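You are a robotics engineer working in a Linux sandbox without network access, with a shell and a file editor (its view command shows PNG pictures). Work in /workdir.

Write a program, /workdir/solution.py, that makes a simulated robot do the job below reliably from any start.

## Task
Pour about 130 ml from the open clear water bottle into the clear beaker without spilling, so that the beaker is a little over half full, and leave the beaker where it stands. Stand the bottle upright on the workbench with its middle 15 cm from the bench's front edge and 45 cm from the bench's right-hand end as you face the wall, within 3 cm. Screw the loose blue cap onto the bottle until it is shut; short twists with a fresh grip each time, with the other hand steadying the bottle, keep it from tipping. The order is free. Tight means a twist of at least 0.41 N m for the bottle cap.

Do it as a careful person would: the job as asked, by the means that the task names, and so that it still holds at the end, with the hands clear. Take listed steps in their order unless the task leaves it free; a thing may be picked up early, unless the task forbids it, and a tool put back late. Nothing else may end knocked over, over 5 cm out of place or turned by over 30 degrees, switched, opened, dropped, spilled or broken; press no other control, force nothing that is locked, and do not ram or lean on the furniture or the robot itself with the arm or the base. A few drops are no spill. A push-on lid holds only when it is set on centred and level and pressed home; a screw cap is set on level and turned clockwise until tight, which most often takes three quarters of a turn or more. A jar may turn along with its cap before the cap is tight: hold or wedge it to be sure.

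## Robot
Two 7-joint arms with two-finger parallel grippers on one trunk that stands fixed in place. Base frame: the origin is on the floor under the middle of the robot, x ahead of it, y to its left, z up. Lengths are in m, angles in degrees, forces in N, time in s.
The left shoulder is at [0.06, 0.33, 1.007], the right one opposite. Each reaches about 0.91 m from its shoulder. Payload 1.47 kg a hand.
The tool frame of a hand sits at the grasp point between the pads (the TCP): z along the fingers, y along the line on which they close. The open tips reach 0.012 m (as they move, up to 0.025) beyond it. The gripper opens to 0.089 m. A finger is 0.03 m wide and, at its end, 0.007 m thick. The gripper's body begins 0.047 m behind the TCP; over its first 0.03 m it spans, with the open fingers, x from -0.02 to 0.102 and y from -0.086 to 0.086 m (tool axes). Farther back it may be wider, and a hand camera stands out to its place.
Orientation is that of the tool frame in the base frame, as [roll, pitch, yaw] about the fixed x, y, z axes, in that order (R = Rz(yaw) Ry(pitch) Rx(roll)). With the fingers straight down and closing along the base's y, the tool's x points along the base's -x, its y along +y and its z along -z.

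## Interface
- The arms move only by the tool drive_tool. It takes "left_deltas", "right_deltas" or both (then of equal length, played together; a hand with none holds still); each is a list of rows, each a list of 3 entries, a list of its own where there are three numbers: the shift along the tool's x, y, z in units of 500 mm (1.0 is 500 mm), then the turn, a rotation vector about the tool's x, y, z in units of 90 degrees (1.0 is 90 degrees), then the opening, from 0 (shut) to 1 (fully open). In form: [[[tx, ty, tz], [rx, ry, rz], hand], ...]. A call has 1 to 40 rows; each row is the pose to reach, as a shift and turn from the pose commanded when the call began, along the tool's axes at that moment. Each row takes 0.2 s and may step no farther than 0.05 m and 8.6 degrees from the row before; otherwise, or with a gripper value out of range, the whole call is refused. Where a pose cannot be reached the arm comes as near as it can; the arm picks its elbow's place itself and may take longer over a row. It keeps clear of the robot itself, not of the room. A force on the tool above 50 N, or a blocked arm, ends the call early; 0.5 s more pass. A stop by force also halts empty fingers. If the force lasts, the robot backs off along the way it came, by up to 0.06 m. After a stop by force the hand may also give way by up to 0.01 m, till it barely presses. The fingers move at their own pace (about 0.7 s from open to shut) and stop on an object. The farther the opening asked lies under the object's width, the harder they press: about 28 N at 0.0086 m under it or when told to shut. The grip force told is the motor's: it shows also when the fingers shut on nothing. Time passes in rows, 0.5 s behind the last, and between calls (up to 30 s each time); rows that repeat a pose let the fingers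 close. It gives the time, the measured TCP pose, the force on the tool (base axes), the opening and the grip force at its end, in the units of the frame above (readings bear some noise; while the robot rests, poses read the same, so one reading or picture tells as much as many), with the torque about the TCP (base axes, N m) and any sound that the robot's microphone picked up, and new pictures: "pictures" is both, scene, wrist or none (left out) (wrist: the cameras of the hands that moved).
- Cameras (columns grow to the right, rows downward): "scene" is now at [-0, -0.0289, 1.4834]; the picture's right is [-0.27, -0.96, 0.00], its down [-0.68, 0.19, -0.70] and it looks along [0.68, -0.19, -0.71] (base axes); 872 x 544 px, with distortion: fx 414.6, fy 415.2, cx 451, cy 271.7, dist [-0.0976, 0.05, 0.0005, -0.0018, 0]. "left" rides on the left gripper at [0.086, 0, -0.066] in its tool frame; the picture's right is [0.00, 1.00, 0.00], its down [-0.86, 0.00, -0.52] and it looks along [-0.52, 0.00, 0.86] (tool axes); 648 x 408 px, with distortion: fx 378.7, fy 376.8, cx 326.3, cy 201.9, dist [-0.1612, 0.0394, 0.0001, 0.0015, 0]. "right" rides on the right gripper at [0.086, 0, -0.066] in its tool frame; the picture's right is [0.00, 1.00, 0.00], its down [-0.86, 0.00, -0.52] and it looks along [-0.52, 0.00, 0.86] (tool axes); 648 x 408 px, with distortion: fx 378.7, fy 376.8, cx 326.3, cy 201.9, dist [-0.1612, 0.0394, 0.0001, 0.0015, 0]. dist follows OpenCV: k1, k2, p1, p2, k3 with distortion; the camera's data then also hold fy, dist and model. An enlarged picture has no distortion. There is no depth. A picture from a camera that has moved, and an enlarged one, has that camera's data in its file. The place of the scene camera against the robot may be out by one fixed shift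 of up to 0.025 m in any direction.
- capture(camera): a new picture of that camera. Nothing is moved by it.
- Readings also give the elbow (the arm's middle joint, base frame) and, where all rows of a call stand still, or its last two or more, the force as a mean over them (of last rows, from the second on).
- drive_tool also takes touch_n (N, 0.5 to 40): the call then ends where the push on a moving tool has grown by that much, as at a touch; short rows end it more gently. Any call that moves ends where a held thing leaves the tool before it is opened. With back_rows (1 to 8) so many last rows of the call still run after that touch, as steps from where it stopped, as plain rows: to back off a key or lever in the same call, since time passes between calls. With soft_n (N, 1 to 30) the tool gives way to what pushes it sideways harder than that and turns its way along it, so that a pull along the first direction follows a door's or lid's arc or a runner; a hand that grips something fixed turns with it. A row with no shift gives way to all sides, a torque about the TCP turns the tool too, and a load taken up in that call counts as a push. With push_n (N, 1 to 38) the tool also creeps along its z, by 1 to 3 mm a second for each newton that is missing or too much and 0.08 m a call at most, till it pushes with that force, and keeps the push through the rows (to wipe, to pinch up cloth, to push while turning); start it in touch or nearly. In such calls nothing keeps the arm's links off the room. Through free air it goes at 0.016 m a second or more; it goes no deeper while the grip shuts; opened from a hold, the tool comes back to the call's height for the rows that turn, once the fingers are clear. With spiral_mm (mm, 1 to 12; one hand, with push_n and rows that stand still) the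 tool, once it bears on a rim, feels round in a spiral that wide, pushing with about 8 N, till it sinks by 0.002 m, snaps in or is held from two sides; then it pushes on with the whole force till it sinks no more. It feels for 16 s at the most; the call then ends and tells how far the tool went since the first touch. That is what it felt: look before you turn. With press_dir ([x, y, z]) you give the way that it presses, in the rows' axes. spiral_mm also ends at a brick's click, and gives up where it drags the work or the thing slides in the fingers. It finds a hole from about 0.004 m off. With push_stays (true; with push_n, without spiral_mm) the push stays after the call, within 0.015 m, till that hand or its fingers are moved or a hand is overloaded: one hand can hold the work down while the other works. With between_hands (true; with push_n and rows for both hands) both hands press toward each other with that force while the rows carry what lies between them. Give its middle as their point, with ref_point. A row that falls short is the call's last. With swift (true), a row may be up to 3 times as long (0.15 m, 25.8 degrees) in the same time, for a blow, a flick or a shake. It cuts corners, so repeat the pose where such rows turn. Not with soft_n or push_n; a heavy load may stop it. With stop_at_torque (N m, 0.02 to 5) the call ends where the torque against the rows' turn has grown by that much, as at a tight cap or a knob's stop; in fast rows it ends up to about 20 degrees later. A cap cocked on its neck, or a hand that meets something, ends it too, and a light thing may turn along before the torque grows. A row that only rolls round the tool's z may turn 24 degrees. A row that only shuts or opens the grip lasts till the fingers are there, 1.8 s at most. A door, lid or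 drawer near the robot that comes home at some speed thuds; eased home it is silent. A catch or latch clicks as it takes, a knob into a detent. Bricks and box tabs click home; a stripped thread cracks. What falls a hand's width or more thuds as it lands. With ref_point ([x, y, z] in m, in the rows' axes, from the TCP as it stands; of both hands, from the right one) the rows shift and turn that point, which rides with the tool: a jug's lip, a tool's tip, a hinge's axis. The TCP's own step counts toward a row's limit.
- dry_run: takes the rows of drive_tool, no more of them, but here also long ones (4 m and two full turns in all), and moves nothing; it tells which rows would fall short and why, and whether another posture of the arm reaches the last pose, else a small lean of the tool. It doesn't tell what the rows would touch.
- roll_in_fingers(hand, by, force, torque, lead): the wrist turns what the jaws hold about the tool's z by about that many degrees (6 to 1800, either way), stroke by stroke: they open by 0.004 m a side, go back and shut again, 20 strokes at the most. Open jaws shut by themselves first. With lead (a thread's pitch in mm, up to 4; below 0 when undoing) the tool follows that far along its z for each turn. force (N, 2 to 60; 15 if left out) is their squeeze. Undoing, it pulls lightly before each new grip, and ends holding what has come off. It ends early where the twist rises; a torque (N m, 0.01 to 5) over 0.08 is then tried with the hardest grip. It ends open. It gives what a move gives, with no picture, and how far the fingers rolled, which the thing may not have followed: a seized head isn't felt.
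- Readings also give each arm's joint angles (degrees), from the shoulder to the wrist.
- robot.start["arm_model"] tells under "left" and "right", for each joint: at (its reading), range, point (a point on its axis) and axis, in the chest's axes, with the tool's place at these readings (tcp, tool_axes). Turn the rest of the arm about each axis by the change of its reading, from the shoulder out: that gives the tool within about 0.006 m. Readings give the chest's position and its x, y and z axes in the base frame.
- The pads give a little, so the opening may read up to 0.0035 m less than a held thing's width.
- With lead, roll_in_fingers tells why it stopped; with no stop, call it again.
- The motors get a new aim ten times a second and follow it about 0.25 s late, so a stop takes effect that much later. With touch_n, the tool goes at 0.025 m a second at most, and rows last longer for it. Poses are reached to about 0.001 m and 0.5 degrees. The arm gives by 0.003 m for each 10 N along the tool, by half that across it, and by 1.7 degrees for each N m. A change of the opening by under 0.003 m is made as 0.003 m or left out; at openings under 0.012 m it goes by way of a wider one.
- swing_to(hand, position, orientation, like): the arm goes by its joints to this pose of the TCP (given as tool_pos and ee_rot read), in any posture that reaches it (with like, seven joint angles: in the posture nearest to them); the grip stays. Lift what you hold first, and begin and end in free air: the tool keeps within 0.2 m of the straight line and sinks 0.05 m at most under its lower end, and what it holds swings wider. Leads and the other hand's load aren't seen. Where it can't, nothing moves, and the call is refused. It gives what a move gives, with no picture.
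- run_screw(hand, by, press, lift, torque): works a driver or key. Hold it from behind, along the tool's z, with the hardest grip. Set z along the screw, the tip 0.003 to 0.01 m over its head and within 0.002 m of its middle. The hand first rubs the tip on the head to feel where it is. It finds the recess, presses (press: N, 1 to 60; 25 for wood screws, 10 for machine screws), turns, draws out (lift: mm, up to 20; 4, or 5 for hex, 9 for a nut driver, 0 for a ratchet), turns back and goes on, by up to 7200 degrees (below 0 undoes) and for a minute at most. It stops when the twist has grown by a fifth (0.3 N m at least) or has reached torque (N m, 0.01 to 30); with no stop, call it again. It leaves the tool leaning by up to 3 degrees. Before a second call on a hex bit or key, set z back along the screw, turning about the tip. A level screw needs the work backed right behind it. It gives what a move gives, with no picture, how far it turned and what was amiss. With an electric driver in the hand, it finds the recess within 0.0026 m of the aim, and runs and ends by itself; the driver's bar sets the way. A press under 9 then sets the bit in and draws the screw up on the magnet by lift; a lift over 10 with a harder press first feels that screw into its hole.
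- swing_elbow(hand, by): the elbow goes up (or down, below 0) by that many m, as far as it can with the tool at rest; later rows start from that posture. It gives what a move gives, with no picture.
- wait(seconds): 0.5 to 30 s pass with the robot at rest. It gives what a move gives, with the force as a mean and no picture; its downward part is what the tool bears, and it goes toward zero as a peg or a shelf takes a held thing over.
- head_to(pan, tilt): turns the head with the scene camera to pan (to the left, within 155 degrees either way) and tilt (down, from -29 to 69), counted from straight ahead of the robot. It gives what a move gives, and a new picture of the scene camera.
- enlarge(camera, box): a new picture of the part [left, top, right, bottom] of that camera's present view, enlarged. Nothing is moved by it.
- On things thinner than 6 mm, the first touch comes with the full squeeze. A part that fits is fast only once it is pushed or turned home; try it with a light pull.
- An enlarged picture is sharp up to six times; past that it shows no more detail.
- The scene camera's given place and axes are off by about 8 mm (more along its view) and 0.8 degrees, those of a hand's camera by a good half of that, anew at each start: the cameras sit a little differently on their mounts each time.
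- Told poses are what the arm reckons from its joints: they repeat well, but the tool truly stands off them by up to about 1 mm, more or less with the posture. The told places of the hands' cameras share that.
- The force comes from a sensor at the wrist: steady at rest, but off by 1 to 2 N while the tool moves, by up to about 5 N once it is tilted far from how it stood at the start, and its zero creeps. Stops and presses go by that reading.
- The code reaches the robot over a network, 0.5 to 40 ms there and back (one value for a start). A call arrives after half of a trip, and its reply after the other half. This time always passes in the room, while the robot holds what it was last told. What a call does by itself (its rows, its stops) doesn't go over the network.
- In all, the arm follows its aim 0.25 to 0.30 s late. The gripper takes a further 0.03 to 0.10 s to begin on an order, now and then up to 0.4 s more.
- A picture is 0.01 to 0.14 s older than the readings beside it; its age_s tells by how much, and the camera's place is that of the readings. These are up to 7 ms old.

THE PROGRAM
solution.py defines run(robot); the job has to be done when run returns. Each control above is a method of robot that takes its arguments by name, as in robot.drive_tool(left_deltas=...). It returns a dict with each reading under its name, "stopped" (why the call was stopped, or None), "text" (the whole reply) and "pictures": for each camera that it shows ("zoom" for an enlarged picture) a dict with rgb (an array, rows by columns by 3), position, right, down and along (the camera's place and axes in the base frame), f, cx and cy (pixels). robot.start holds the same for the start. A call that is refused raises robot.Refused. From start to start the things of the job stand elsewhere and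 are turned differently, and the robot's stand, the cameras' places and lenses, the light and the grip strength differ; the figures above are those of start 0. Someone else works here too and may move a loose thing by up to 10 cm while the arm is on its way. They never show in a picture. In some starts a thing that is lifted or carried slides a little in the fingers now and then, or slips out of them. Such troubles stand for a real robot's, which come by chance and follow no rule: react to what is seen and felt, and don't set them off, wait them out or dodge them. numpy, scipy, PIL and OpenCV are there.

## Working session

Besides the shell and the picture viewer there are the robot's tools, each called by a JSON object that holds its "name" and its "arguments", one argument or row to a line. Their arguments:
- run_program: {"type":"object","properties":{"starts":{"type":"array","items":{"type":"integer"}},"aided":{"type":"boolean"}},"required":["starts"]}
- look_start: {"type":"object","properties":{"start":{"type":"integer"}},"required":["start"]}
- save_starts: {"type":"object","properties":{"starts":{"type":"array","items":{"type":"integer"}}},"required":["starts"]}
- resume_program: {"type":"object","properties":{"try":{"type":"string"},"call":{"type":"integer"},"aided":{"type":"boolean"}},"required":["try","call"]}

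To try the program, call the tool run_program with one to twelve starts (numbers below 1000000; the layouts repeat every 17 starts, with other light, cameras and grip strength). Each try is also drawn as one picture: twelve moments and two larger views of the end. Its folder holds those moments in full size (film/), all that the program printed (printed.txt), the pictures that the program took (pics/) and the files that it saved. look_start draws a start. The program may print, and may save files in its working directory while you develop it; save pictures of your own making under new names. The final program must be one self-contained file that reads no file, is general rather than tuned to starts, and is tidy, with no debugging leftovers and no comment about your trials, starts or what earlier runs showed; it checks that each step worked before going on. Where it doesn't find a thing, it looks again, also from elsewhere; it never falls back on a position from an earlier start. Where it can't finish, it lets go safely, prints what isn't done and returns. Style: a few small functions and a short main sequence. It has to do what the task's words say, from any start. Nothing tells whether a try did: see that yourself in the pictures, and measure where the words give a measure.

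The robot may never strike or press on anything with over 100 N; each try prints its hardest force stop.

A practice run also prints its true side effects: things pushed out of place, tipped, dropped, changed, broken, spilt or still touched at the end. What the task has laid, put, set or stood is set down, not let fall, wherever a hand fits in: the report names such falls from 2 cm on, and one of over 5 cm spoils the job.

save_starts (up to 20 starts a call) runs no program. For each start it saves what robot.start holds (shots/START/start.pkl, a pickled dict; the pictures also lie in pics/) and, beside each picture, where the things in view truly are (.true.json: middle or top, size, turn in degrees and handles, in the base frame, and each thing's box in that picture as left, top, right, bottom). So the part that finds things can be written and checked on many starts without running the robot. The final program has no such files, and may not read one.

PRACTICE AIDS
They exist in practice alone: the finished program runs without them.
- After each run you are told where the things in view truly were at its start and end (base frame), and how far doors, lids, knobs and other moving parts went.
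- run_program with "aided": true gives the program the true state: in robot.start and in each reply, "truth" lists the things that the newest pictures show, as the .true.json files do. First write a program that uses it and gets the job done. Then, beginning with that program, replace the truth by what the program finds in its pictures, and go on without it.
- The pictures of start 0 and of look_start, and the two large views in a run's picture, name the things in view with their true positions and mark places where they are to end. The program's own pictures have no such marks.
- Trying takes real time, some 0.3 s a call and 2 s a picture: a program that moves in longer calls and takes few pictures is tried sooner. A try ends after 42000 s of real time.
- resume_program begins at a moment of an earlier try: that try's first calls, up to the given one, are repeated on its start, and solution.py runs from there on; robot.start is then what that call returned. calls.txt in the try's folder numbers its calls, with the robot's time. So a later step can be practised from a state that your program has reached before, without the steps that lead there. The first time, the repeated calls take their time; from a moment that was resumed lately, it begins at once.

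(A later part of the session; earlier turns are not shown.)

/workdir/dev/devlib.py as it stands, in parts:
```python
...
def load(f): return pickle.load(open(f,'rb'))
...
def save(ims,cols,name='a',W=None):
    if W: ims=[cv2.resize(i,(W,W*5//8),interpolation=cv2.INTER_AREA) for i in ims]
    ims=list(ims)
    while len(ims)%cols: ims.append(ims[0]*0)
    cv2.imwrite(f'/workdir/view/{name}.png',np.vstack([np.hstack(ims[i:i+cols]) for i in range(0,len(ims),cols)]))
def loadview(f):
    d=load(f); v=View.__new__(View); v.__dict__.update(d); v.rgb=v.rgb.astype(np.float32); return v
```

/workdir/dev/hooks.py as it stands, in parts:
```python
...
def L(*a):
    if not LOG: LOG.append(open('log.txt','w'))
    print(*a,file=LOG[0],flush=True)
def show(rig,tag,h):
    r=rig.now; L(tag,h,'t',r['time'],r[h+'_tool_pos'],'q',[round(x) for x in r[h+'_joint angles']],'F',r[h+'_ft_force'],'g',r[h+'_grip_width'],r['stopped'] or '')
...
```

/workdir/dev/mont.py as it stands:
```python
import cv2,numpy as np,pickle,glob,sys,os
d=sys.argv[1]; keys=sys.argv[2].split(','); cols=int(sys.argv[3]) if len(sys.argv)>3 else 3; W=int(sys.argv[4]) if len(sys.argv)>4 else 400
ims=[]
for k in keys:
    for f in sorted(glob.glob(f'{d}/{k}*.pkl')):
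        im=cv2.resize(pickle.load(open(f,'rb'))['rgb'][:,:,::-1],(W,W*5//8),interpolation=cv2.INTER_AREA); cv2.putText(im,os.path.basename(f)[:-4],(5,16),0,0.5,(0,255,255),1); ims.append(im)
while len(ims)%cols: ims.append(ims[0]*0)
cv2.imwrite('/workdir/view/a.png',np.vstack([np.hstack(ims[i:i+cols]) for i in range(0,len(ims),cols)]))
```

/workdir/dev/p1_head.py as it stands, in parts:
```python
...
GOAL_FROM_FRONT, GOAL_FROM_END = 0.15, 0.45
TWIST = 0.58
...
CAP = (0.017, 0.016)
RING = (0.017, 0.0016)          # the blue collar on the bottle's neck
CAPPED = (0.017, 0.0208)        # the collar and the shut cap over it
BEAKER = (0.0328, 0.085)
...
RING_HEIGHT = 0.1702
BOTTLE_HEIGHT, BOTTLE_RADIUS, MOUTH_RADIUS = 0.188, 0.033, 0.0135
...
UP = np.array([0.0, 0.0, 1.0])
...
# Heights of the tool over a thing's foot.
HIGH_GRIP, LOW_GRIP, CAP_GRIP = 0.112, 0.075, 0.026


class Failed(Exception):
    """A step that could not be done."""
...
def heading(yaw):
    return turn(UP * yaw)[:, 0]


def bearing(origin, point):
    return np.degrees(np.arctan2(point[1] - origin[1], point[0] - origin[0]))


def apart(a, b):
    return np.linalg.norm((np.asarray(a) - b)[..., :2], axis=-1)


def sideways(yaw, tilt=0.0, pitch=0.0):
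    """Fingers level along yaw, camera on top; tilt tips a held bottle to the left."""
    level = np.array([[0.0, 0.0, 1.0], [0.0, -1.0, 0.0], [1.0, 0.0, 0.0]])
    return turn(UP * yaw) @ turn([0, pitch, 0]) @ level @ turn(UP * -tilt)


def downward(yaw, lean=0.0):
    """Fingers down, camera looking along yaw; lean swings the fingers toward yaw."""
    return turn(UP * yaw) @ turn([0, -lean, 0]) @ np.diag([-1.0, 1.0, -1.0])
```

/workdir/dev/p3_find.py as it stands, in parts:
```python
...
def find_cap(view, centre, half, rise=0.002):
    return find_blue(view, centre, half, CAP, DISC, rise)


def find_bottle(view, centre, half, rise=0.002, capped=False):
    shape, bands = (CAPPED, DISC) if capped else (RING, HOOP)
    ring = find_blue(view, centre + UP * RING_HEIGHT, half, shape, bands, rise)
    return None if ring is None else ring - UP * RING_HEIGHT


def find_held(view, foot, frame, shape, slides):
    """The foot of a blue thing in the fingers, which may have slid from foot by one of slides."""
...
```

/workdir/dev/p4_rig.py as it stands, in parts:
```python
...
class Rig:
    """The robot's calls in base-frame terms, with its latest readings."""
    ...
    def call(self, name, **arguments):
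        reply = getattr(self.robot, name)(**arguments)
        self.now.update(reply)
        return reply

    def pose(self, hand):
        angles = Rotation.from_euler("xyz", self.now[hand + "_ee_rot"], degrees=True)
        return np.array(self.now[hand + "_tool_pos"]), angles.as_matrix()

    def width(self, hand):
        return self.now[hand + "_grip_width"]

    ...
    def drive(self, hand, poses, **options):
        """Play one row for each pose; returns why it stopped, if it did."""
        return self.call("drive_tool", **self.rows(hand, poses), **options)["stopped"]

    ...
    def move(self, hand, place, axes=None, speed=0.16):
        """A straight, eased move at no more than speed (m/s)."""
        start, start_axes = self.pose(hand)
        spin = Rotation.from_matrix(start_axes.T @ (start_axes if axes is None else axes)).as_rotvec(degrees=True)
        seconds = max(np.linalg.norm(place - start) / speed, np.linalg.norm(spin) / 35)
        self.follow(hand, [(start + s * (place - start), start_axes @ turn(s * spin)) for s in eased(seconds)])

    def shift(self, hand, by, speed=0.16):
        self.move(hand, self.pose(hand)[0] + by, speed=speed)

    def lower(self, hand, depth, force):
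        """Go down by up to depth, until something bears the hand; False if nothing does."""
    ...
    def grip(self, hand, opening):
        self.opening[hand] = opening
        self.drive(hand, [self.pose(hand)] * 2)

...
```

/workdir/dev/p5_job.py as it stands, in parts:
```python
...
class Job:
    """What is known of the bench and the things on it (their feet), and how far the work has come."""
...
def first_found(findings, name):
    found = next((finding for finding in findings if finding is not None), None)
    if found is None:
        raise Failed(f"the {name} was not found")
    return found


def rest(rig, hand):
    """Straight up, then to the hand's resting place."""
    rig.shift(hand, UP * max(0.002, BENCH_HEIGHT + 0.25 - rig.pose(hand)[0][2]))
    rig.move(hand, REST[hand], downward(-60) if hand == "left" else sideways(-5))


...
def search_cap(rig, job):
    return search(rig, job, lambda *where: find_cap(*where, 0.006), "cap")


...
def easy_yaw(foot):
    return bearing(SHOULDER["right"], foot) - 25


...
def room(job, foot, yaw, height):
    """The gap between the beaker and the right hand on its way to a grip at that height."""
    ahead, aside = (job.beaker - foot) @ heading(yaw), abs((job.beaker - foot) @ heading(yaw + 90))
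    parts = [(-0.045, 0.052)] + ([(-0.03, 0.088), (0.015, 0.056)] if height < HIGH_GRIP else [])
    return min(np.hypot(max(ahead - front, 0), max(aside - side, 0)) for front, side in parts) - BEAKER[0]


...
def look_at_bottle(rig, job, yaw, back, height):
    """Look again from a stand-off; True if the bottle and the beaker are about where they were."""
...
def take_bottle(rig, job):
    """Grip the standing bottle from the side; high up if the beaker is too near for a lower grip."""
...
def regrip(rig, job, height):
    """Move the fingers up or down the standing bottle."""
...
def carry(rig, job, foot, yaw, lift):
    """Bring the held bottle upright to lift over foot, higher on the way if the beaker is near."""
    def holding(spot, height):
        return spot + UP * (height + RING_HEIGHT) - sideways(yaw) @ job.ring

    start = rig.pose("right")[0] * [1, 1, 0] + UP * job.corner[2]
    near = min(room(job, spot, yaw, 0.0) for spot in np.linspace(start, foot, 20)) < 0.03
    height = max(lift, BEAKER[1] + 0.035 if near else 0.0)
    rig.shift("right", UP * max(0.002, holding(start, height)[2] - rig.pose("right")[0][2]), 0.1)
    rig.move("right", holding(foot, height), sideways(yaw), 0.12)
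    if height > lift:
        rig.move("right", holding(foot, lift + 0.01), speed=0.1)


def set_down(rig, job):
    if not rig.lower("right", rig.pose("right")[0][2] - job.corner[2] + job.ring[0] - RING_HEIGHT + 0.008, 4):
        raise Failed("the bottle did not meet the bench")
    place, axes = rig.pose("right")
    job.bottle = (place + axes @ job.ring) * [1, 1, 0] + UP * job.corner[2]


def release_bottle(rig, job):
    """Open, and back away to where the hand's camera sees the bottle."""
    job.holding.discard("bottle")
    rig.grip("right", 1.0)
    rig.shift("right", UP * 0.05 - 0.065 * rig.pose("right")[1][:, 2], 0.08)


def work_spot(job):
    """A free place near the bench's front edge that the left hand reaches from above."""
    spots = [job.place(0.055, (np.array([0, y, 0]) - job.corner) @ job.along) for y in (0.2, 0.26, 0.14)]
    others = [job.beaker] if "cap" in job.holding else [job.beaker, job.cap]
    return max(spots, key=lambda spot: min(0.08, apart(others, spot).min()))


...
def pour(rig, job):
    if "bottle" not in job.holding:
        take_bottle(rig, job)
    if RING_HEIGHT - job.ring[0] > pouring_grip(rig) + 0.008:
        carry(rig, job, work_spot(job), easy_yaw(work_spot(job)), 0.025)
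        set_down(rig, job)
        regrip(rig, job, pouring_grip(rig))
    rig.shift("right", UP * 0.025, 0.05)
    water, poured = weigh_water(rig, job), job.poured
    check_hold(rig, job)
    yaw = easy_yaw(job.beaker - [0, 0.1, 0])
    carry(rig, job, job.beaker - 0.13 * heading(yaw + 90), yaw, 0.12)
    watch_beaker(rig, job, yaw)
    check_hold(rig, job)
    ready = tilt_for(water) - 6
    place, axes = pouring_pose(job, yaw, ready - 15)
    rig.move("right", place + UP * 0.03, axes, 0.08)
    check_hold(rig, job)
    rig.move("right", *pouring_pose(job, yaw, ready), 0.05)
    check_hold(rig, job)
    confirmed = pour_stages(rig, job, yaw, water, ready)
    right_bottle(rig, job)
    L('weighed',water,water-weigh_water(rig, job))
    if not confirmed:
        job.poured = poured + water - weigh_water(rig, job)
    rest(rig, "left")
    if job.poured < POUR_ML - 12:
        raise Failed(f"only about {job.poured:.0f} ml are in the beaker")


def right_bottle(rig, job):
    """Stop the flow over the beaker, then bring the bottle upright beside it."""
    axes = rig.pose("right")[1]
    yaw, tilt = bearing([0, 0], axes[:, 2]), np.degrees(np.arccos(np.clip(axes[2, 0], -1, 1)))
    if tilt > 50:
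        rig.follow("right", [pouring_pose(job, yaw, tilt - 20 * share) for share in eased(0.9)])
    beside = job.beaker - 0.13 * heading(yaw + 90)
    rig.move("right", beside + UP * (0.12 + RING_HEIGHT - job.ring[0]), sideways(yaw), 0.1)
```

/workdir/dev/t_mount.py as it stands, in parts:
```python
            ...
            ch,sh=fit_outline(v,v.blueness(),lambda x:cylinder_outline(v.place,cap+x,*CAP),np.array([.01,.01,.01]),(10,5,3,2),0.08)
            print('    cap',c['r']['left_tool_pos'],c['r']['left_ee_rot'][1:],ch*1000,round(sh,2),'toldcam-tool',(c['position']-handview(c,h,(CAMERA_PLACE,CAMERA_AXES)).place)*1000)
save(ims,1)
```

View /workdir/view/a.png

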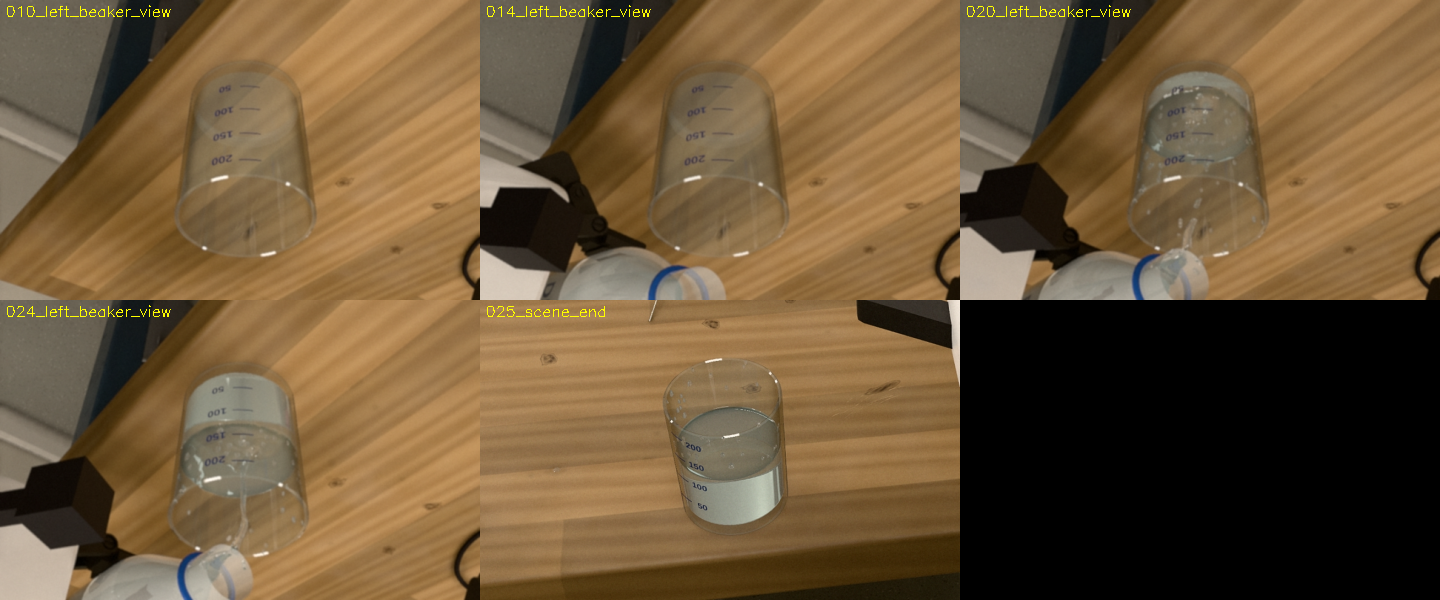

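View /workdir/runs/008_start20/film.png

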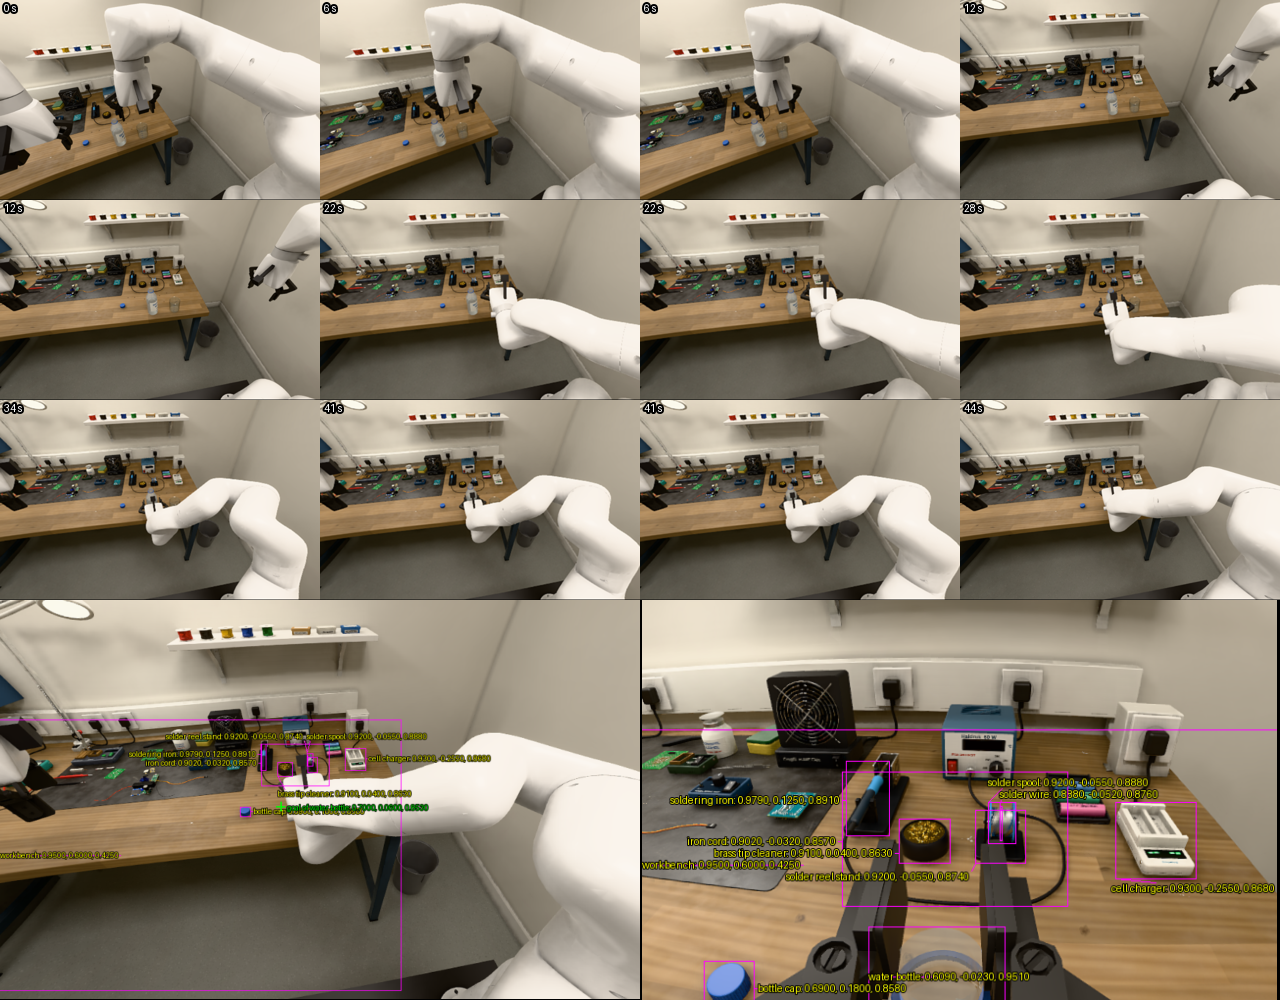

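```bash
cd /workdir/dev; python3 - <<'E'
s=open('p5_job.py').read()
s=s.replace('''    yaw = easy_yaw(job.beaker - [0, 0.1, 0])
    carry(rig, job, job.beaker - 0.13 * heading(yaw + 90), yaw, 0.12)
''','''    foot, yaw = beside_beaker(job)
    carry(rig, job, foot, yaw, OVER_BEAKER)
''')
s=s.replace('''    beside = job.beaker - 0.13 * heading(yaw + 90)
    rig.move("right", beside + UP * (0.12 + RING_HEIGHT - job.ring[0]), sideways(yaw), 0.1)
''','''    rig.move("right", beside_beaker(job)[0] + UP * (OVER_BEAKER + RING_HEIGHT - job.ring[0]), sideways(yaw), 0.1)
''')
s=s.replace("height = max(lift, BEAKER[1] + 0.035 if near else 0.0)","height = max(lift, OVER_BEAKER if near else 0.0)")
s=s.replace('''def work_spot(job):''','''def beside_beaker(job):
    """Where the bottle waits before and after the pour, and the right hand's yaw there."""
    yaw = easy_yaw(job.beaker - [0, 0.1, 0])
    return job.beaker - 0.13 * heading(yaw + 90), yaw


def move_bottle(rig, job, foot):
    carry(rig, job, foot, easy_yaw(foot), 0.025)
    set_down(rig, job)


def work_spot(job):''')
s=s.replace('''        carry(rig, job, work_spot(job), easy_yaw(work_spot(job)), 0.025)
        set_down(rig, job)
''','''        move_bottle(rig, job, work_spot(job))
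''')
open('p5_job.py','w').write(s)
s=open('p1_head.py').read()
s=s.replace("HIGH_GRIP, LOW_GRIP, CAP_GRIP = 0.112, 0.075, 0.026\n","HIGH_GRIP, LOW_GRIP, CAP_GRIP = 0.112, 0.075, 0.026\nOVER_BEAKER = 0.12              # the bottle's foot over the bench where it passes the beaker\n")
open('p1_head.py','w').write(s)
E
cat > p6_cap.py <<'E'


# ---------------------------------------------------------------- the cap

def look_at_cap(rig, job, axes, height):
    """Look again from above; True if the cap is about where it was."""
    rig.move("left", job.cap + UP * height, axes)
    cap = find_cap(rig.view("left"), job.cap, 0.12, 0.001)
    if cap is None:
        rest(rig, "left")
        job.cap = search_cap(rig, job)
        return False
    job.cap, moved = cap * [1, 1, 0] + UP * job.corner[2], apart(cap, job.cap)
    return moved < 0.02


def take_cap(rig, job):
    for _ in range(5):
        axes = downward(-80)
        if all(look_at_cap(rig, job, axes, height) for height in (0.14, 0.06)):
            rig.opening["left"] = 0.7
            rig.move("left", job.cap + UP * CAP_GRIP, speed=0.05)
            rig.grip("left", 0.0)
            if 0.029 < rig.width("left") < 0.038:
                job.holding.add("cap")
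                rig.shift("left", UP * 0.03, 0.06)
                return
            rig.grip("left", 1.0)
    raise Failed("the cap could not be picked up")


def cap_in_hand(rig, view):
    """The foot of the cap in the left hand, in the base frame."""
    place, axes = rig.pose("left")
    slides = np.mgrid[-0.012:0.0121:0.001, 0:1, -0.004:0.0121:0.001].reshape(3, -1).T @ axes.T
    return first_found([find_held(view, place - UP * CAP_GRIP, np.eye(3), CAP, slides)], "cap in the hand")


def seat_cap(rig, job):
    """Line the cap up with the bottle's collar by eye, and press it lightly onto the neck."""
    over = job.bottle + UP * (BOTTLE_HEIGHT + CAP_GRIP + 0.035)
    rig.shift("left", UP * (over - rig.pose("left")[0])[2], 0.12)
    rig.move("left", over, downward(-120), 0.12)
    view = rig.view("left")
    bottle = first_found([find_bottle(view, job.bottle, 0.02, 0.001)], "bottle's neck")
    hold = rig.pose("left")[0] - cap_in_hand(rig, view)
    L('hold',hold,'bottle',bottle,job.bottle)
    job.bottle = bottle * [1, 1, 0] + UP * job.corner[2]
    rig.move("left", job.bottle + hold + UP * (BOTTLE_HEIGHT + 0.004), speed=0.04)
    rig.view("left")
    r=rig.drive("left", [rig.pose("left")] * 5, push_n=6, spiral_mm=3)
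    L(r, rig.now['text'][-600:]); show(rig,'seated','left')
    rig.view("left")


def screw_cap(rig, job):
    rolled = 0.0
    for _ in range(3):
        reply = rig.call("roll_in_fingers", hand="left", by=720, force=15, torque=TWIST, lead=3)
        rolled += float(reply["fingers rolled"])
        L('rolled',reply["fingers rolled"],reply['strokes'],reply['stopped']); show(rig,'rolled','left')
        if reply["stopped"]:
            break
    job.holding.discard("cap")
    rig.grip("left", 1.0)
    rig.shift("left", UP * 0.04, 0.06)
    rig.view("left")


def cap_bottle(rig, job):
    if "bottle" not in job.holding:
        take_bottle(rig, job)
    if apart(rig.pose("right")[0], job.cap) < 0.2:
        carry(rig, job, *beside_beaker(job), OVER_BEAKER)
    take_cap(rig, job)
    spot = work_spot(job)
    rig.move("left", spot + 0.22 * job.along + [0.04, 0, CAP_GRIP + 0.03], speed=0.12)
    move_bottle(rig, job, spot)
    regrip(rig, job, LOW_GRIP)
    seat_cap(rig, job)
    screw_cap(rig, job)
    job.capped = True
    rest(rig, "left")


# ---------------------------------------------------------------- the whole job

def stand_bottle(rig, job):
    goal = job.place(GOAL_FROM_FRONT, GOAL_FROM_END)
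    for _ in range(3):
        if "bottle" not in job.holding:
            take_bottle(rig, job)
        move_bottle(rig, job, goal)
        release_bottle(rig, job)
        look_at_bottle(rig, job, bearing([0, 0], rig.pose("right")[1][:, 2]), 0.11, 0.19)
        if apart(job.bottle, goal) < 0.012:
            rest(rig, "right")
            return
    raise Failed("the bottle does not stand at its place")


def put_down_cap(rig, job):
    """Return a held cap to the bench; one that sits on the bottle's neck is left there."""
    place = rig.pose("left")[0]
    on_neck = apart(place, job.bottle) < 0.02 and place[2] < job.corner[2] + BOTTLE_HEIGHT + CAP_GRIP - 0.003
    if 0.025 < rig.width("left") < 0.04 and not on_neck:
        job.cap = work_spot(job) + 0.2 * job.along + [0.04, 0, 0]
        rig.move("left", job.cap + UP * (place[2] - job.corner[2]))
        rig.move("left", job.cap + UP * (CAP_GRIP + 0.015), speed=0.1)
        rig.lower("left", 0.02, 4)
    job.holding.discard("cap")
    rig.grip("left", 1.0)


def put_down_bottle(rig, job):
    """Stand a held bottle on the bench, also one that has slipped and hangs by its neck."""
    if 0.02 < rig.width("right") < 0.075:
        if rig.pose("right")[1][2, 0] < 0.99:
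            right_bottle(rig, job)
        if rig.width("right") < 0.05:
            job.ring = np.zeros(3)
        place, axes = rig.pose("right")
        yaw = bearing([0, 0], axes[:, 2])
        on_bench = min((place - job.corner) @ side for side in (job.along, np.cross(job.along, UP))) > 0.04
        if not on_bench or apart(place, job.beaker) < 0.08 or job.ring[0] and room(job, place, yaw, 0.0) < 0.005:
            carry(rig, job, work_spot(job), easy_yaw(work_spot(job)), 0.025)
        job.ring = np.array([RING_HEIGHT - LOW_GRIP, 0.0, 0.0])
        set_down(rig, job)
    if rig.opening["right"] < 1:
        release_bottle(rig, job)


def let_go(rig, job):
    """Put down what the hands hold and bring them to rest."""
    for hand, put_down in (("left", put_down_cap), ("right", put_down_bottle)):
        with suppress(Failed, rig.robot.Refused):
            put_down(rig, job)
            rest(rig, hand)


def attempt(step, rig, job):
    """Do a step, starting afresh when it fails; returns the last trouble if it never works."""
    for _ in range(4):
        try:
            return step(rig, job)
        except (Failed, rig.robot.Refused) as trouble:
            reason = str(trouble)
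            L('ATTEMPT FAILED',step.__name__,reason)
            if job.bottle is not None:
                let_go(rig, job)
    return reason


def run(robot):
    rig, job = Rig(robot), Job()
    steps = [(survey, "finding the things"), (pour, "pouring the water"),
             (cap_bottle, "capping the bottle"), (stand_bottle, "standing the bottle at its place")]
    for done, (step, _) in enumerate(steps):
        reason = attempt(step, rig, job)
        if reason:
            print(f"Stopped, as {reason}. Not done: {', '.join(name for _, name in steps[done:])}.")
            return
    print(f"Done: about {job.poured:.0f} ml poured, the cap tight and the bottle at its place.")
E
cat >> hooks.py <<'E'
_run=run
def run(robot):
    _rig=[]; _ri=Rig.__init__
    def ri(self,r): _ri(self,r); _rig.append(self)
    Rig.__init__=ri
    _run(robot)
    rig,job=_rig[0],JOB[0]
    if job.beaker is not None:
        if job.capped: rig.move('right',np.array([.5,.05,1.2]),sideways(15))
        rig.tag='end'; rig.view('scene',job.beaker+UP*.04,0.06)
        L('goal',job.place(.15,.45),'time',rig.now['time'])
E
cat > build.sh <<'E'
cd /workdir/dev; cat p1_head.py p2_vision.py p3_find.py p4_rig.py p5_job.py p6_cap.py hooks.py $1 > ../solution.py
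E
sh build.sh; python3 -c "compile(open('/workdir/solution.py').read(),'s','exec')"
```

```text
(no output)
```

{"name": "run_program", "arguments": {
  "starts": [20,25],
  "aided": true
}}

```text
start 20: the program ran to its end; ended at 213 s after 130 calls; force stops 0; side effects: beaker tipped; beaker was pushed out of place; picture: runs/009_start20/film.png
truly, at the start (base frame, m): water bottle middle [0.612, -0.022, 0.944], turned -17.0 degrees; beaker middle [0.608, -0.163, 0.893], turned -117.0 degrees; workbench middle [0.95, 0.6, 0.425], turned -90.0 degrees
truly, at the end (base frame, m): water bottle middle [0.606, 0.26, 0.944], turned 7.0 degrees; beaker middle [0.585, -0.254, 0.883], turned 171.0 degrees; workbench middle [0.95, 0.6, 0.425], turned -90.0 degrees
truly, parts that move: solder spool turns from 0 (shut) to 360 (open) degrees: -0 at the start, -0 to -0 on the way, -0 at the end; left bay's plus spring slides from 0 (shut) to 2 (open) mm: -0 at the start, -0 to -0 on the way, -0 at the end; right bay's plus spring slides from 0 (shut) to 2 (open) mm: -0 at the start, -0 to -0 on the way, -0 at the end; encoder knob turns from 0 (shut) to 360 (open) degrees: 0 at the start, 0 to 0 on the way, 0 at the end; servo tester switch turns from -12 (shut) to 12 (open) degrees: -12 at the start, -12 to -12 on the way, -12 at the end; servo tester dial turns from -90 (shut) to 90 (open) degrees: 0 at the start, 0 to 0 on the way, 0 at the end
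Stopped, as the beaker was not found. Not done: pouring the water, capping the bottle, standing the bottle at its place.

start 25: the program ran to its end; ended at 310 s after 164 calls; force stops 0; side effects: none; picture: runs/009_start25/film.png
truly, at the start (base frame, m): water bottle middle [0.711, 0.081, 0.944], turned -55.0 degrees; beaker middle [0.597, 0.008, 0.893], turned -131.0 degrees; workbench middle [0.95, 0.7, 0.425], turned -90.0 degrees
truly, at the end (base frame, m): water bottle middle [0.704, 0.163, 0.944], turned -32.0 degrees; beaker middle [0.597, 0.008, 0.893], turned -131.0 degrees; workbench middle [0.95, 0.7, 0.425], turned -90.0 degrees; bottle cap middle [0.704, 0.163, 1.034], turned -62.0 degrees
truly, parts that move: solder spool turns from 0 (shut) to 360 (open) degrees: -0 at the start, -0 to -0 on the way, -0 at the end; temperature dial turns from -100 (shut) to 100 (open) degrees: 0 at the start, 0 to 0 on the way, 0 at the end; station switch turns from -12 (shut) to 12 (open) degrees: -12 at the start, -12 to -12 on the way, -12 at the end; servo tester switch turns from -12 (shut) to 12 (open) degrees: -12 at the start, -12 to -12 on the way, -12 at the end; servo tester dial turns from -90 (shut) to 90 (open) degrees: 0 at the start, 0 to 0 on the way, 0 at the end; encoder knob turns from 0 (shut) to 360 (open) degrees: 0 at the start, 0 to 0 on the way, 0 at the end
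Done: about 139 ml poured, the cap tight and the bottle at its place.
```

```bash
cd /workdir; tail -n +16 runs/009_start20/log.txt | cut -c1-170 | head -40; echo; grep -v check_hold runs/009_start25/log.txt | tail -n +19 | cut -c1-700
```

```text
#9 check_hold None 0.92 [53.  -0.   2.2] tilt 0.0 t43.0 [614.  -21.4 965.9] q[30, 19, 10, 126, -139, 64, 155] g0.0614
   STOP drive_tool 45.0 stopped in row 7 (right hand): the held thing left the tool; the commanded pose is now the measured one
carry RAISED Failed('the right hand was stopped: stopped in row 7 (right hand): the held thing left the tool; the commanded pose is now the measured one')
ATTEMPT FAILED pour the right hand was stopped: stopped in row 7 (right hand): the held thing left the tool; the commanded pose is now the measured one
   STOP drive_tool 49.7 stopped in row 6 (right hand): the force on the tool changed by as much as was asked; the commanded pose now lies on the row's line, as far along 
   STOP drive_tool 50.9 stopped in row 3 (right hand): the force on the tool changed by as much as was asked; the commanded pose now lies on the row's line, as far along 
#9 set_down None   t50.9 [ 613.8  -21.7 1037.1] q[29, 10, 11, 125, -136, 56, 148] g0.0269
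#10 find_bottle [615.  -21.4 848.3]  
#10 find_beaker None 0.04 0.04 
#11 find_bottle [615.7 -21.  848.7]  
#11 find_beaker [ 606.4 -161.6  850. ] 0.08 0.03 
#11 take_bottle None   t71.4 [615.4 -21.2 940.9] q[28, 23, 13, 126, -141, 68, 156] g0.0608
#11 weigh_water 294.585  
#12 check_hold None 0.69 [78.7 -0.   3.2] tilt 0.3 t78.2 [615.7 -21.3 965.3] q[27, 19, 14, 126, -140, 65, 154] g0.0608
#12 carry None   t84.4 [ 563.1 -285.  1060.7] q[14, -17, 3, 150, -134, 53, 149] g0.0611
#13 find_beaker None 0.03 0.03 
#14 find_beaker None 0.04 0.03 
#15 find_beaker None 0.05 0.04 
#16 find_beaker None 0.04 0.04 
#17 find_beaker None 0.04 0.04 
#18 find_beaker None 0.03 0.03 
#19 find_beaker None 0.05 0.04 
#20 find_beaker None 0.03 0.03 
watch_beaker RAISED Failed('the beaker was not found')
ATTEMPT FAILED pour the beaker was not found
carry RAISED Failed('the right hand did not reach its pose')
ATTEMPT FAILED pour the right hand did not reach its pose
   STOP drive_tool 123.5 stopped in row 9 (right hand): the force on the tool changed by as much as was asked; the commanded pose now lies on the row's line, as far along
   STOP drive_tool 124.7 stopped in row 3 (right hand): the force on the tool changed by as much as was asked; the commanded pose now lies on the row's line, as far along
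#20 set_down None   t124.7 [605.  259.5 984.8] q[38, 46, 22, 83, -140, 54, 136] g0.0611
#21 find_bottle [608. 261. 849.]  
#21 find_beaker None  
#22 find_bottle [609.3 261.9 849.1]  
#22 find_beaker None  
#22 take_bottle None   t149.4 [608.6 261.6 940.2] q[38, 51, 22, 82, -145, 57, 139] g0.0608
#22 weigh_water 284.391  
#23 check_hold None 0.69 [79.4 -0.   4.1] tilt 0.3 t156.1 [608.4 261.7 964.3] q[38, 48, 23, 83, -143, 55, 137] g0.0608
#23 carry None   t166.0 [ 563.5 -284.9 1060.9] q[12, -17, 6, 150, -133, 52, 149] g0.0608
#24 find_beaker None 0.03 0.03 
#25 find_beaker None 0.04 0.03 

#8 regrip None   t53.6 [606.1 202.1 945.1] q[40, 41, 15, 95, -142, 58, 146] g0.0608
#8 weigh_water 308.177  
#9 carry None   t67.5 [ 586.9 -124.8 1065.5] q[24, -6, 8, 138, -136, 51, 149] g0.0608
#10 find_beaker [598.    7.9 850. ] 0.14 0.05 
#10 watch_beaker None   t71.8 [ 520.   101.  1056.8] q[-2, -5, 25, 112, 12, 58, 146] g0.0889
#20 read_beaker 71.150  
stage 85.15 84.18811207965435 71.15 308.1766904519198
#24 read_beaker 125.500  
stage 131.0 87.39245221791428 125.5 223.0258796286523
#27 read_beaker 139.000  
stage 131.0 87.69390422260703 139.0 163.16936666908984
#27 weigh_water 192.648  
weighed 308.1766904519198 115.5283724091064
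#28 find_cap [690.4 278.9 847.4]  
#29 find_cap [690.5 279.  847.5]  
#29 take_cap None   t123.3 [690.1 279.  906.5] q[-1, 35, 8, 78, -5, 67, 107] g0.0335
#29 carry None   t133.7 [599.2 199.9 980.4] q[38, 36, 18, 97, -140, 56, 143] g0.0608
   STOP drive_tool 137.1 stopped in row 14 (right hand): the force on the tool changed by as much as was asked; the commanded pose now lies on the row's line, as far along as the tool got
   STOP drive_tool 138.2 stopped in row 2 (right hand): the force on the tool changed by as much as was asked; the commanded pose now lies on the row's line, as far along as the tool got
#29 set_down None   t138.2 [599.3 199.8 945. ] q[39, 40, 17, 97, -142, 59, 145] g0.0608
#29 regrip None   t142.1 [605.5 202.3 925.1] q[39, 44, 17, 95, -143, 60, 146] g0.0608
   STOP drive_tool 147.2 stopped in row 7 (left hand): the held thing left the tool; the commanded pose is now the measured one
   SOUND None
seat_cap RAISED Failed('the left hand was stopped: stopped in row 7 (left hand): the held thing left the tool; the commanded pose is now the measured one')
ATTEMPT FAILED cap_bottle the left hand was stopped: stopped in row 7 (left hand): the held thing left the tool; the commanded pose is now the measured one
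   STOP drive_tool 153.8 stopped in row 2 (right hand): the force on the tool changed by as much as was asked; the commanded pose now lies on the row's line, as far along as the tool got
#29 set_down None   t153.8 [605.7 202.3 925.1] q[39, 44, 17, 95, -143, 60, 146] g0.0608
#30 find_bottle [602.5 201.6 850.4]  
#30 find_beaker None 0.02 0.02 
#31 find_bottle [602.7 201.4 850. ]  
#31 find_beaker None 0.03 0.02 
#31 take_bottle None   t178.2 [602.1 201.9 945.5] q[36, 41, 20, 96, -143, 60, 144] g0.0608
#31 carry None   t185.3 [ 596.7 -121.9 1063.8] q[18, -4, 13, 136, -137, 50, 150] g0.0608
#32 find_cap None  
#33 find_cap None  
#34 find_cap [611.3 370.7 844.5]  
#35 find_cap [607.9 365.  847.7]  
#36 find_cap [608.1 365.1 847.5]  
#36 take_cap None   t205.6 [608.7 364.7 906.5] q[-19, 19, 17, 104, -6, 58, 101] g0.0333
#36 carry None   t214.9 [605.9 201.2 978.8] q[34, 38, 22, 96, -142, 57, 141] g0.0608
   STOP drive_tool 217.8 stopped in row 12 (right hand): the force on the tool changed by as much as was asked; the commanded pose now lies on the row's line, as far along as the tool got
   STOP drive_tool 219.0 stopped in row 3 (right hand): the force on the tool changed by as much as was asked; the commanded pose now lies on the row's line, as far along as the tool got
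#36 set_down None   t219.0 [606.3 201.4 952.6] q[34, 41, 22, 96, -144, 59, 143] g0.0608
#36 regrip None   t222.9 [606.  201.5 925.7] q[35, 44, 21, 96, -145, 62, 145] g0.0608
#37 find_bottle [607.2 201.  848. ]  
#37 cap_in_hand [ 605.6  200.5 1062.4] 0.97  t229.5 [ 605.9  200.9 1100. ] q[-7, 20, 27, 72, -9, 90, 79] g0.0333
hold [0.0003 0.0004 0.0376] bottle [0.6072 0.201  0.848 ] [0.6065 0.2016 0.85  ]
None 6059, 0.2019, 0.9259]
right_ee_rot: [51.1, -89.2, 148.4]
right_ft_force: [-0.9, 1.8, 0.5]
right_mean force: [-0.16, 0.61, -1.1]
right_wrist_torque: [-0.16, -0.6, 0.01]
right_grip_width: 0.0608
right_grip_force: 27.5
right_joint angles: [35.2, 44.5, 21.2, 95.5, -145.6, 62.0, 144.3]
right_elbow: [0.2449, -0.1762, 1.1819]
left joints allow a turn about the tool's z of: [280.0, -100.0]
the left tool went since the first touch: [-0.001, 0.0013, 0.0001]
chest position: [-0.0002, -0.0002, 1.007]
chest axes: [[1.0, 0.0, 0.0002], [0.0, 1.0, 0.0001], [-0.0002, -0.0001, 1.0]]
head pan, tilt: [-8.0, 41.9]
seated left t 249.4 [0.606, 0.2028, 1.0631] q [-7, 18, 25, 80, -7, 83, 76] F [2.1, -2.9, 5.4] g 0.0333 
#39 seat_cap None   t249.4 [ 606.   202.8 1063.1] q[-7, 18, 25, 80, -7, 83, 76] g0.0333
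   STOP roll_in_fingers 275.2 the twist at the wrist rose to the torque asked for
rolled 262.0 4 the twist at the wrist rose to the torque asked for
rolled left t 275.2 [0.6084, 0.2032, 1.0603] q [-8, 19, 27, 79, -8, 84, -10] F [0.3, 0.4, -0.8] g 0.0504 the twist at the wrist rose to the torque asked for
#40 screw_cap None   t278.2 [ 608.1  203.1 1100.2] q[-6, 21, 26, 70, -9, 91, -10] g0.0889
#40 carry None   t292.7 [701.1 161.1 960.3] q[30, 48, 20, 82, -142, 54, 138] g0.0608
   STOP drive_tool 295.9 stopped in row 13 (right hand): the force on the tool changed by as much as was asked; the commanded pose now lies on the row's line, as far along as the tool got
   STOP drive_tool 297.1 stopped in row 3 (right hand): the force on the tool changed by as much as was asked; the commanded pose now lies on the row's line, as far along as the tool got
#40 set_down None   t297.1 [701.5 161.5 929.6] q[31, 52, 19, 81, -144, 55, 141] g0.0608
#41 find_bottle [705.6 162.9 849.9]  
#41 find_beaker None  
goal [0.701  0.1603 0.85  ] time 309.9
```

View /workdir/runs/009_start20/film.png

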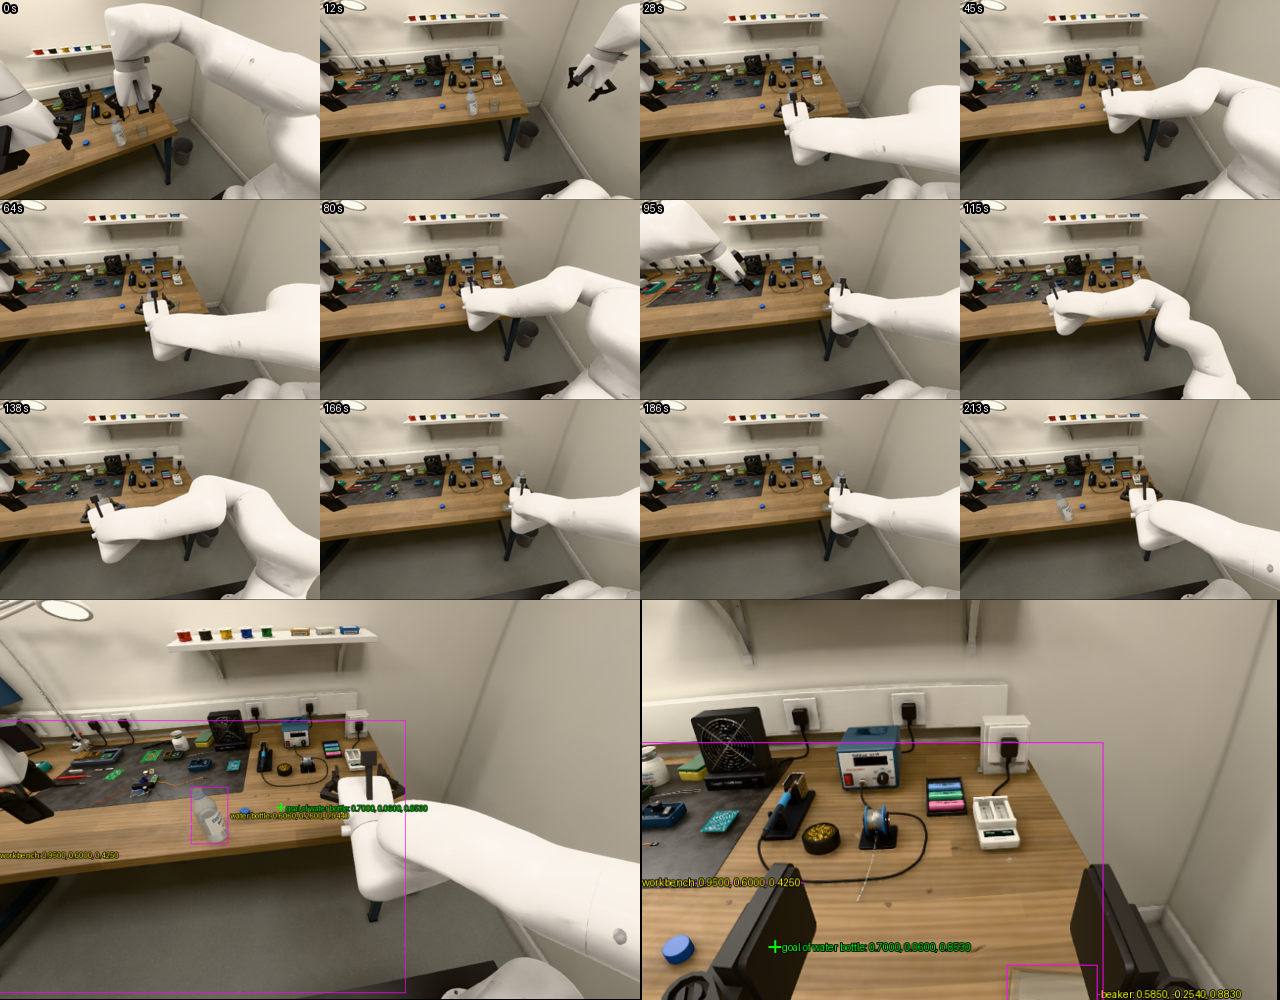

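```bash
cd /workdir; grep check_hold runs/009_start25/log.txt | cut -c1-90; python3 dev/mont.py runs/009_start25 '029,033,034,037,038,039,040,041,*end' 3 460
```

```text
#9 check_hold None 0.73 [74.9  0.   6.6] tilt 0.3 t60.4 [606.4 202.6 969.1] q[39, 39, 16, 
#11 check_hold None 0.71 [74.8 -0.   7.3] tilt 0.1 t71.8 [ 587.  -124.4 1065.7] q[24, -6, 
#12 check_hold None 0.73 [74.9 -0.   6.6] tilt 58.4 t75.2 [588.8 -82.7 970. ] q[28, 11, 11
#13 check_hold None 0.69 [74.9  0.   6.8] tilt 73.7 t76.7 [589.1 -90.1 948. ] q[28, 14, 10
#15 check_hold None 0.69 [74.9  0.   6.8] tilt 77.7 t78.8 [589.4 -90.9 949.3] q[28, 14, 10
#16 check_hold None 0.69 [74.8  0.   6.8] tilt 80.7 t80.7 [589.2 -90.2 952.9] q[28, 13, 10
#17 check_hold None 0.69 [74.8  0.   6.8] tilt 84.1 t82.5 [588.6 -90.1 956. ] q[29, 12, 9,
#18 check_hold None 0.71 [74.9  0.   6.6] tilt 84.1 t84.4 [589.1 -90.1 954.8] q[29, 13, 9,
#19 check_hold None 0.69 [74.8  0.   6.7] tilt 84.5 t86.3 [589.6 -90.8 954.9] q[28, 13, 9,
#21 check_hold None 0.71 [74.8  0.   6.8] tilt 87.1 t88.4 [588.9 -91.  960. ] q[29, 12, 9,
#22 check_hold None 0.71 [74.9  0.   6.8] tilt 87.5 t90.3 [588.6 -89.8 958.5] q[29, 12, 9,
#23 check_hold None 0.69 [74.9  0.   6.8] tilt 87.5 t92.2 [588.6 -89.8 958.5] q[29, 12, 9,
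#25 check_hold None 0.69 [74.9  0.   6.8] tilt 87.5 t94.3 [589.8 -90.  959.1] q[29, 12, 9,
#26 check_hold None 0.69 [74.9  0.   6.8] tilt 87.9 t96.4 [589.8 -89.9 959.7] q[29, 12, 9,
```

View /workdir/view/a.png

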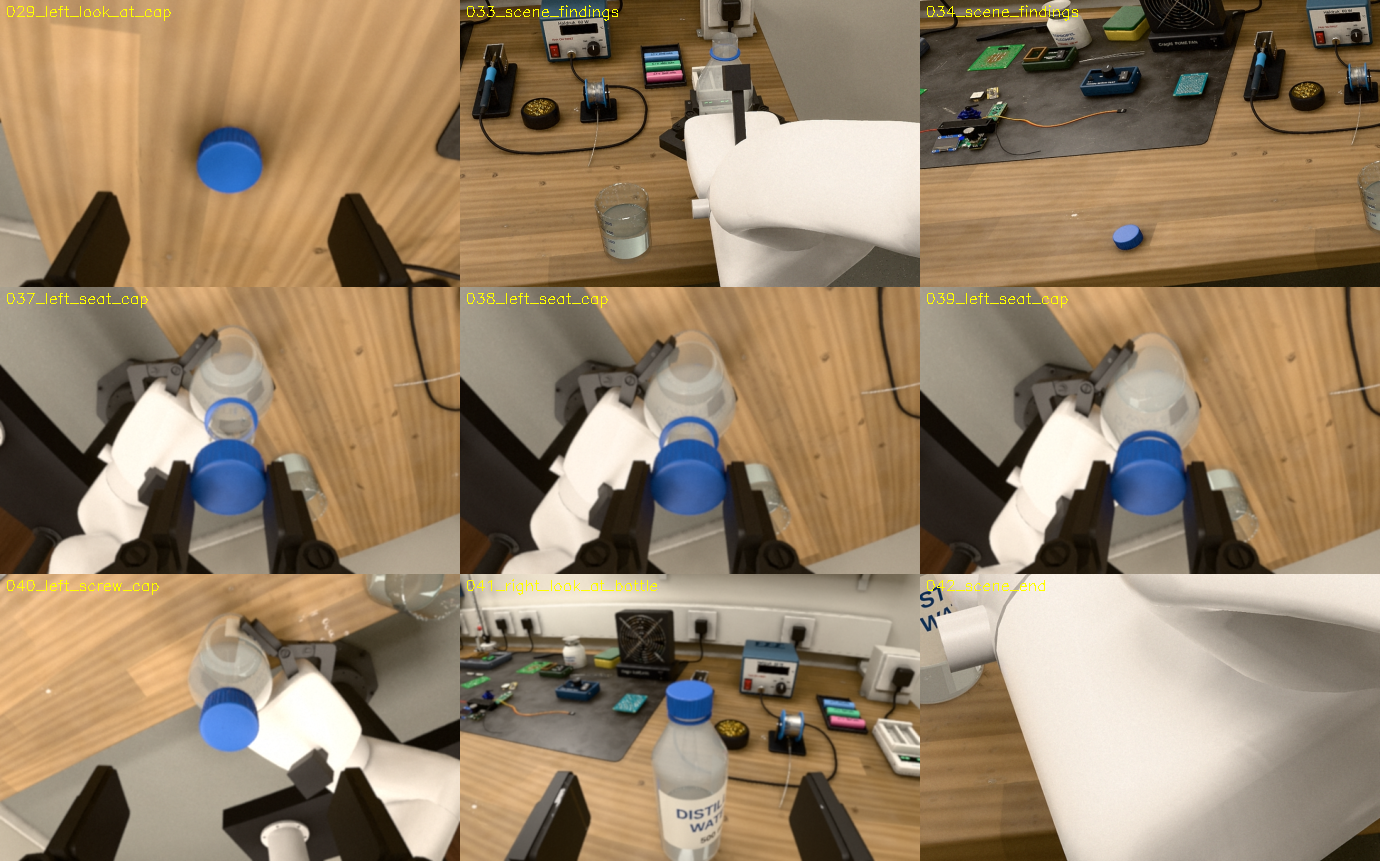

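```bash
cd /workdir; ls runs/004_start3/*.pkl | tail -16 | xargs -n1 basename | tr '\n' ' '; cat > /tmp/m.py <<'E'
import sys; sys.path.insert(0,'/workdir/dev')
from devlib import *
ims=[]
for f in sorted(glob.glob('/workdir/runs/004_start3/*left*.pkl')):
    c=load(f)
    if c['r']['left_grip_width']<.06 and c['rgb'].shape[0]==408 and len(ims)<7:
        im=c['rgb'][130:408,160:490,::-1].copy(); cv2.putText(im,os.path.basename(f)[:-4]+' %.4f'%c['r']['left_tool_pos'][2],(3,14),0,.45,(0,255,255),1); ims.append(im)
v=loadview(glob.glob('/workdir/runs/009_start25/037*')[0]); ims.append(v.rgb[130:408,160:490,::-1].astype(np.uint8))
save(ims,4)
E
python3 /tmp/m.py
```

```text
008_right.pkl 009_leftcal.pkl 010_left.pkl 011_left.pkl 012_left.pkl 013_left.pkl 014_left.pkl 015_scene.pkl 016_left.pkl 017_left.pkl 018_scene.pkl 019_scenez.pkl 020_left.pkl 021_left.pkl 022_right.pkl 023_rightz.pkl 
```

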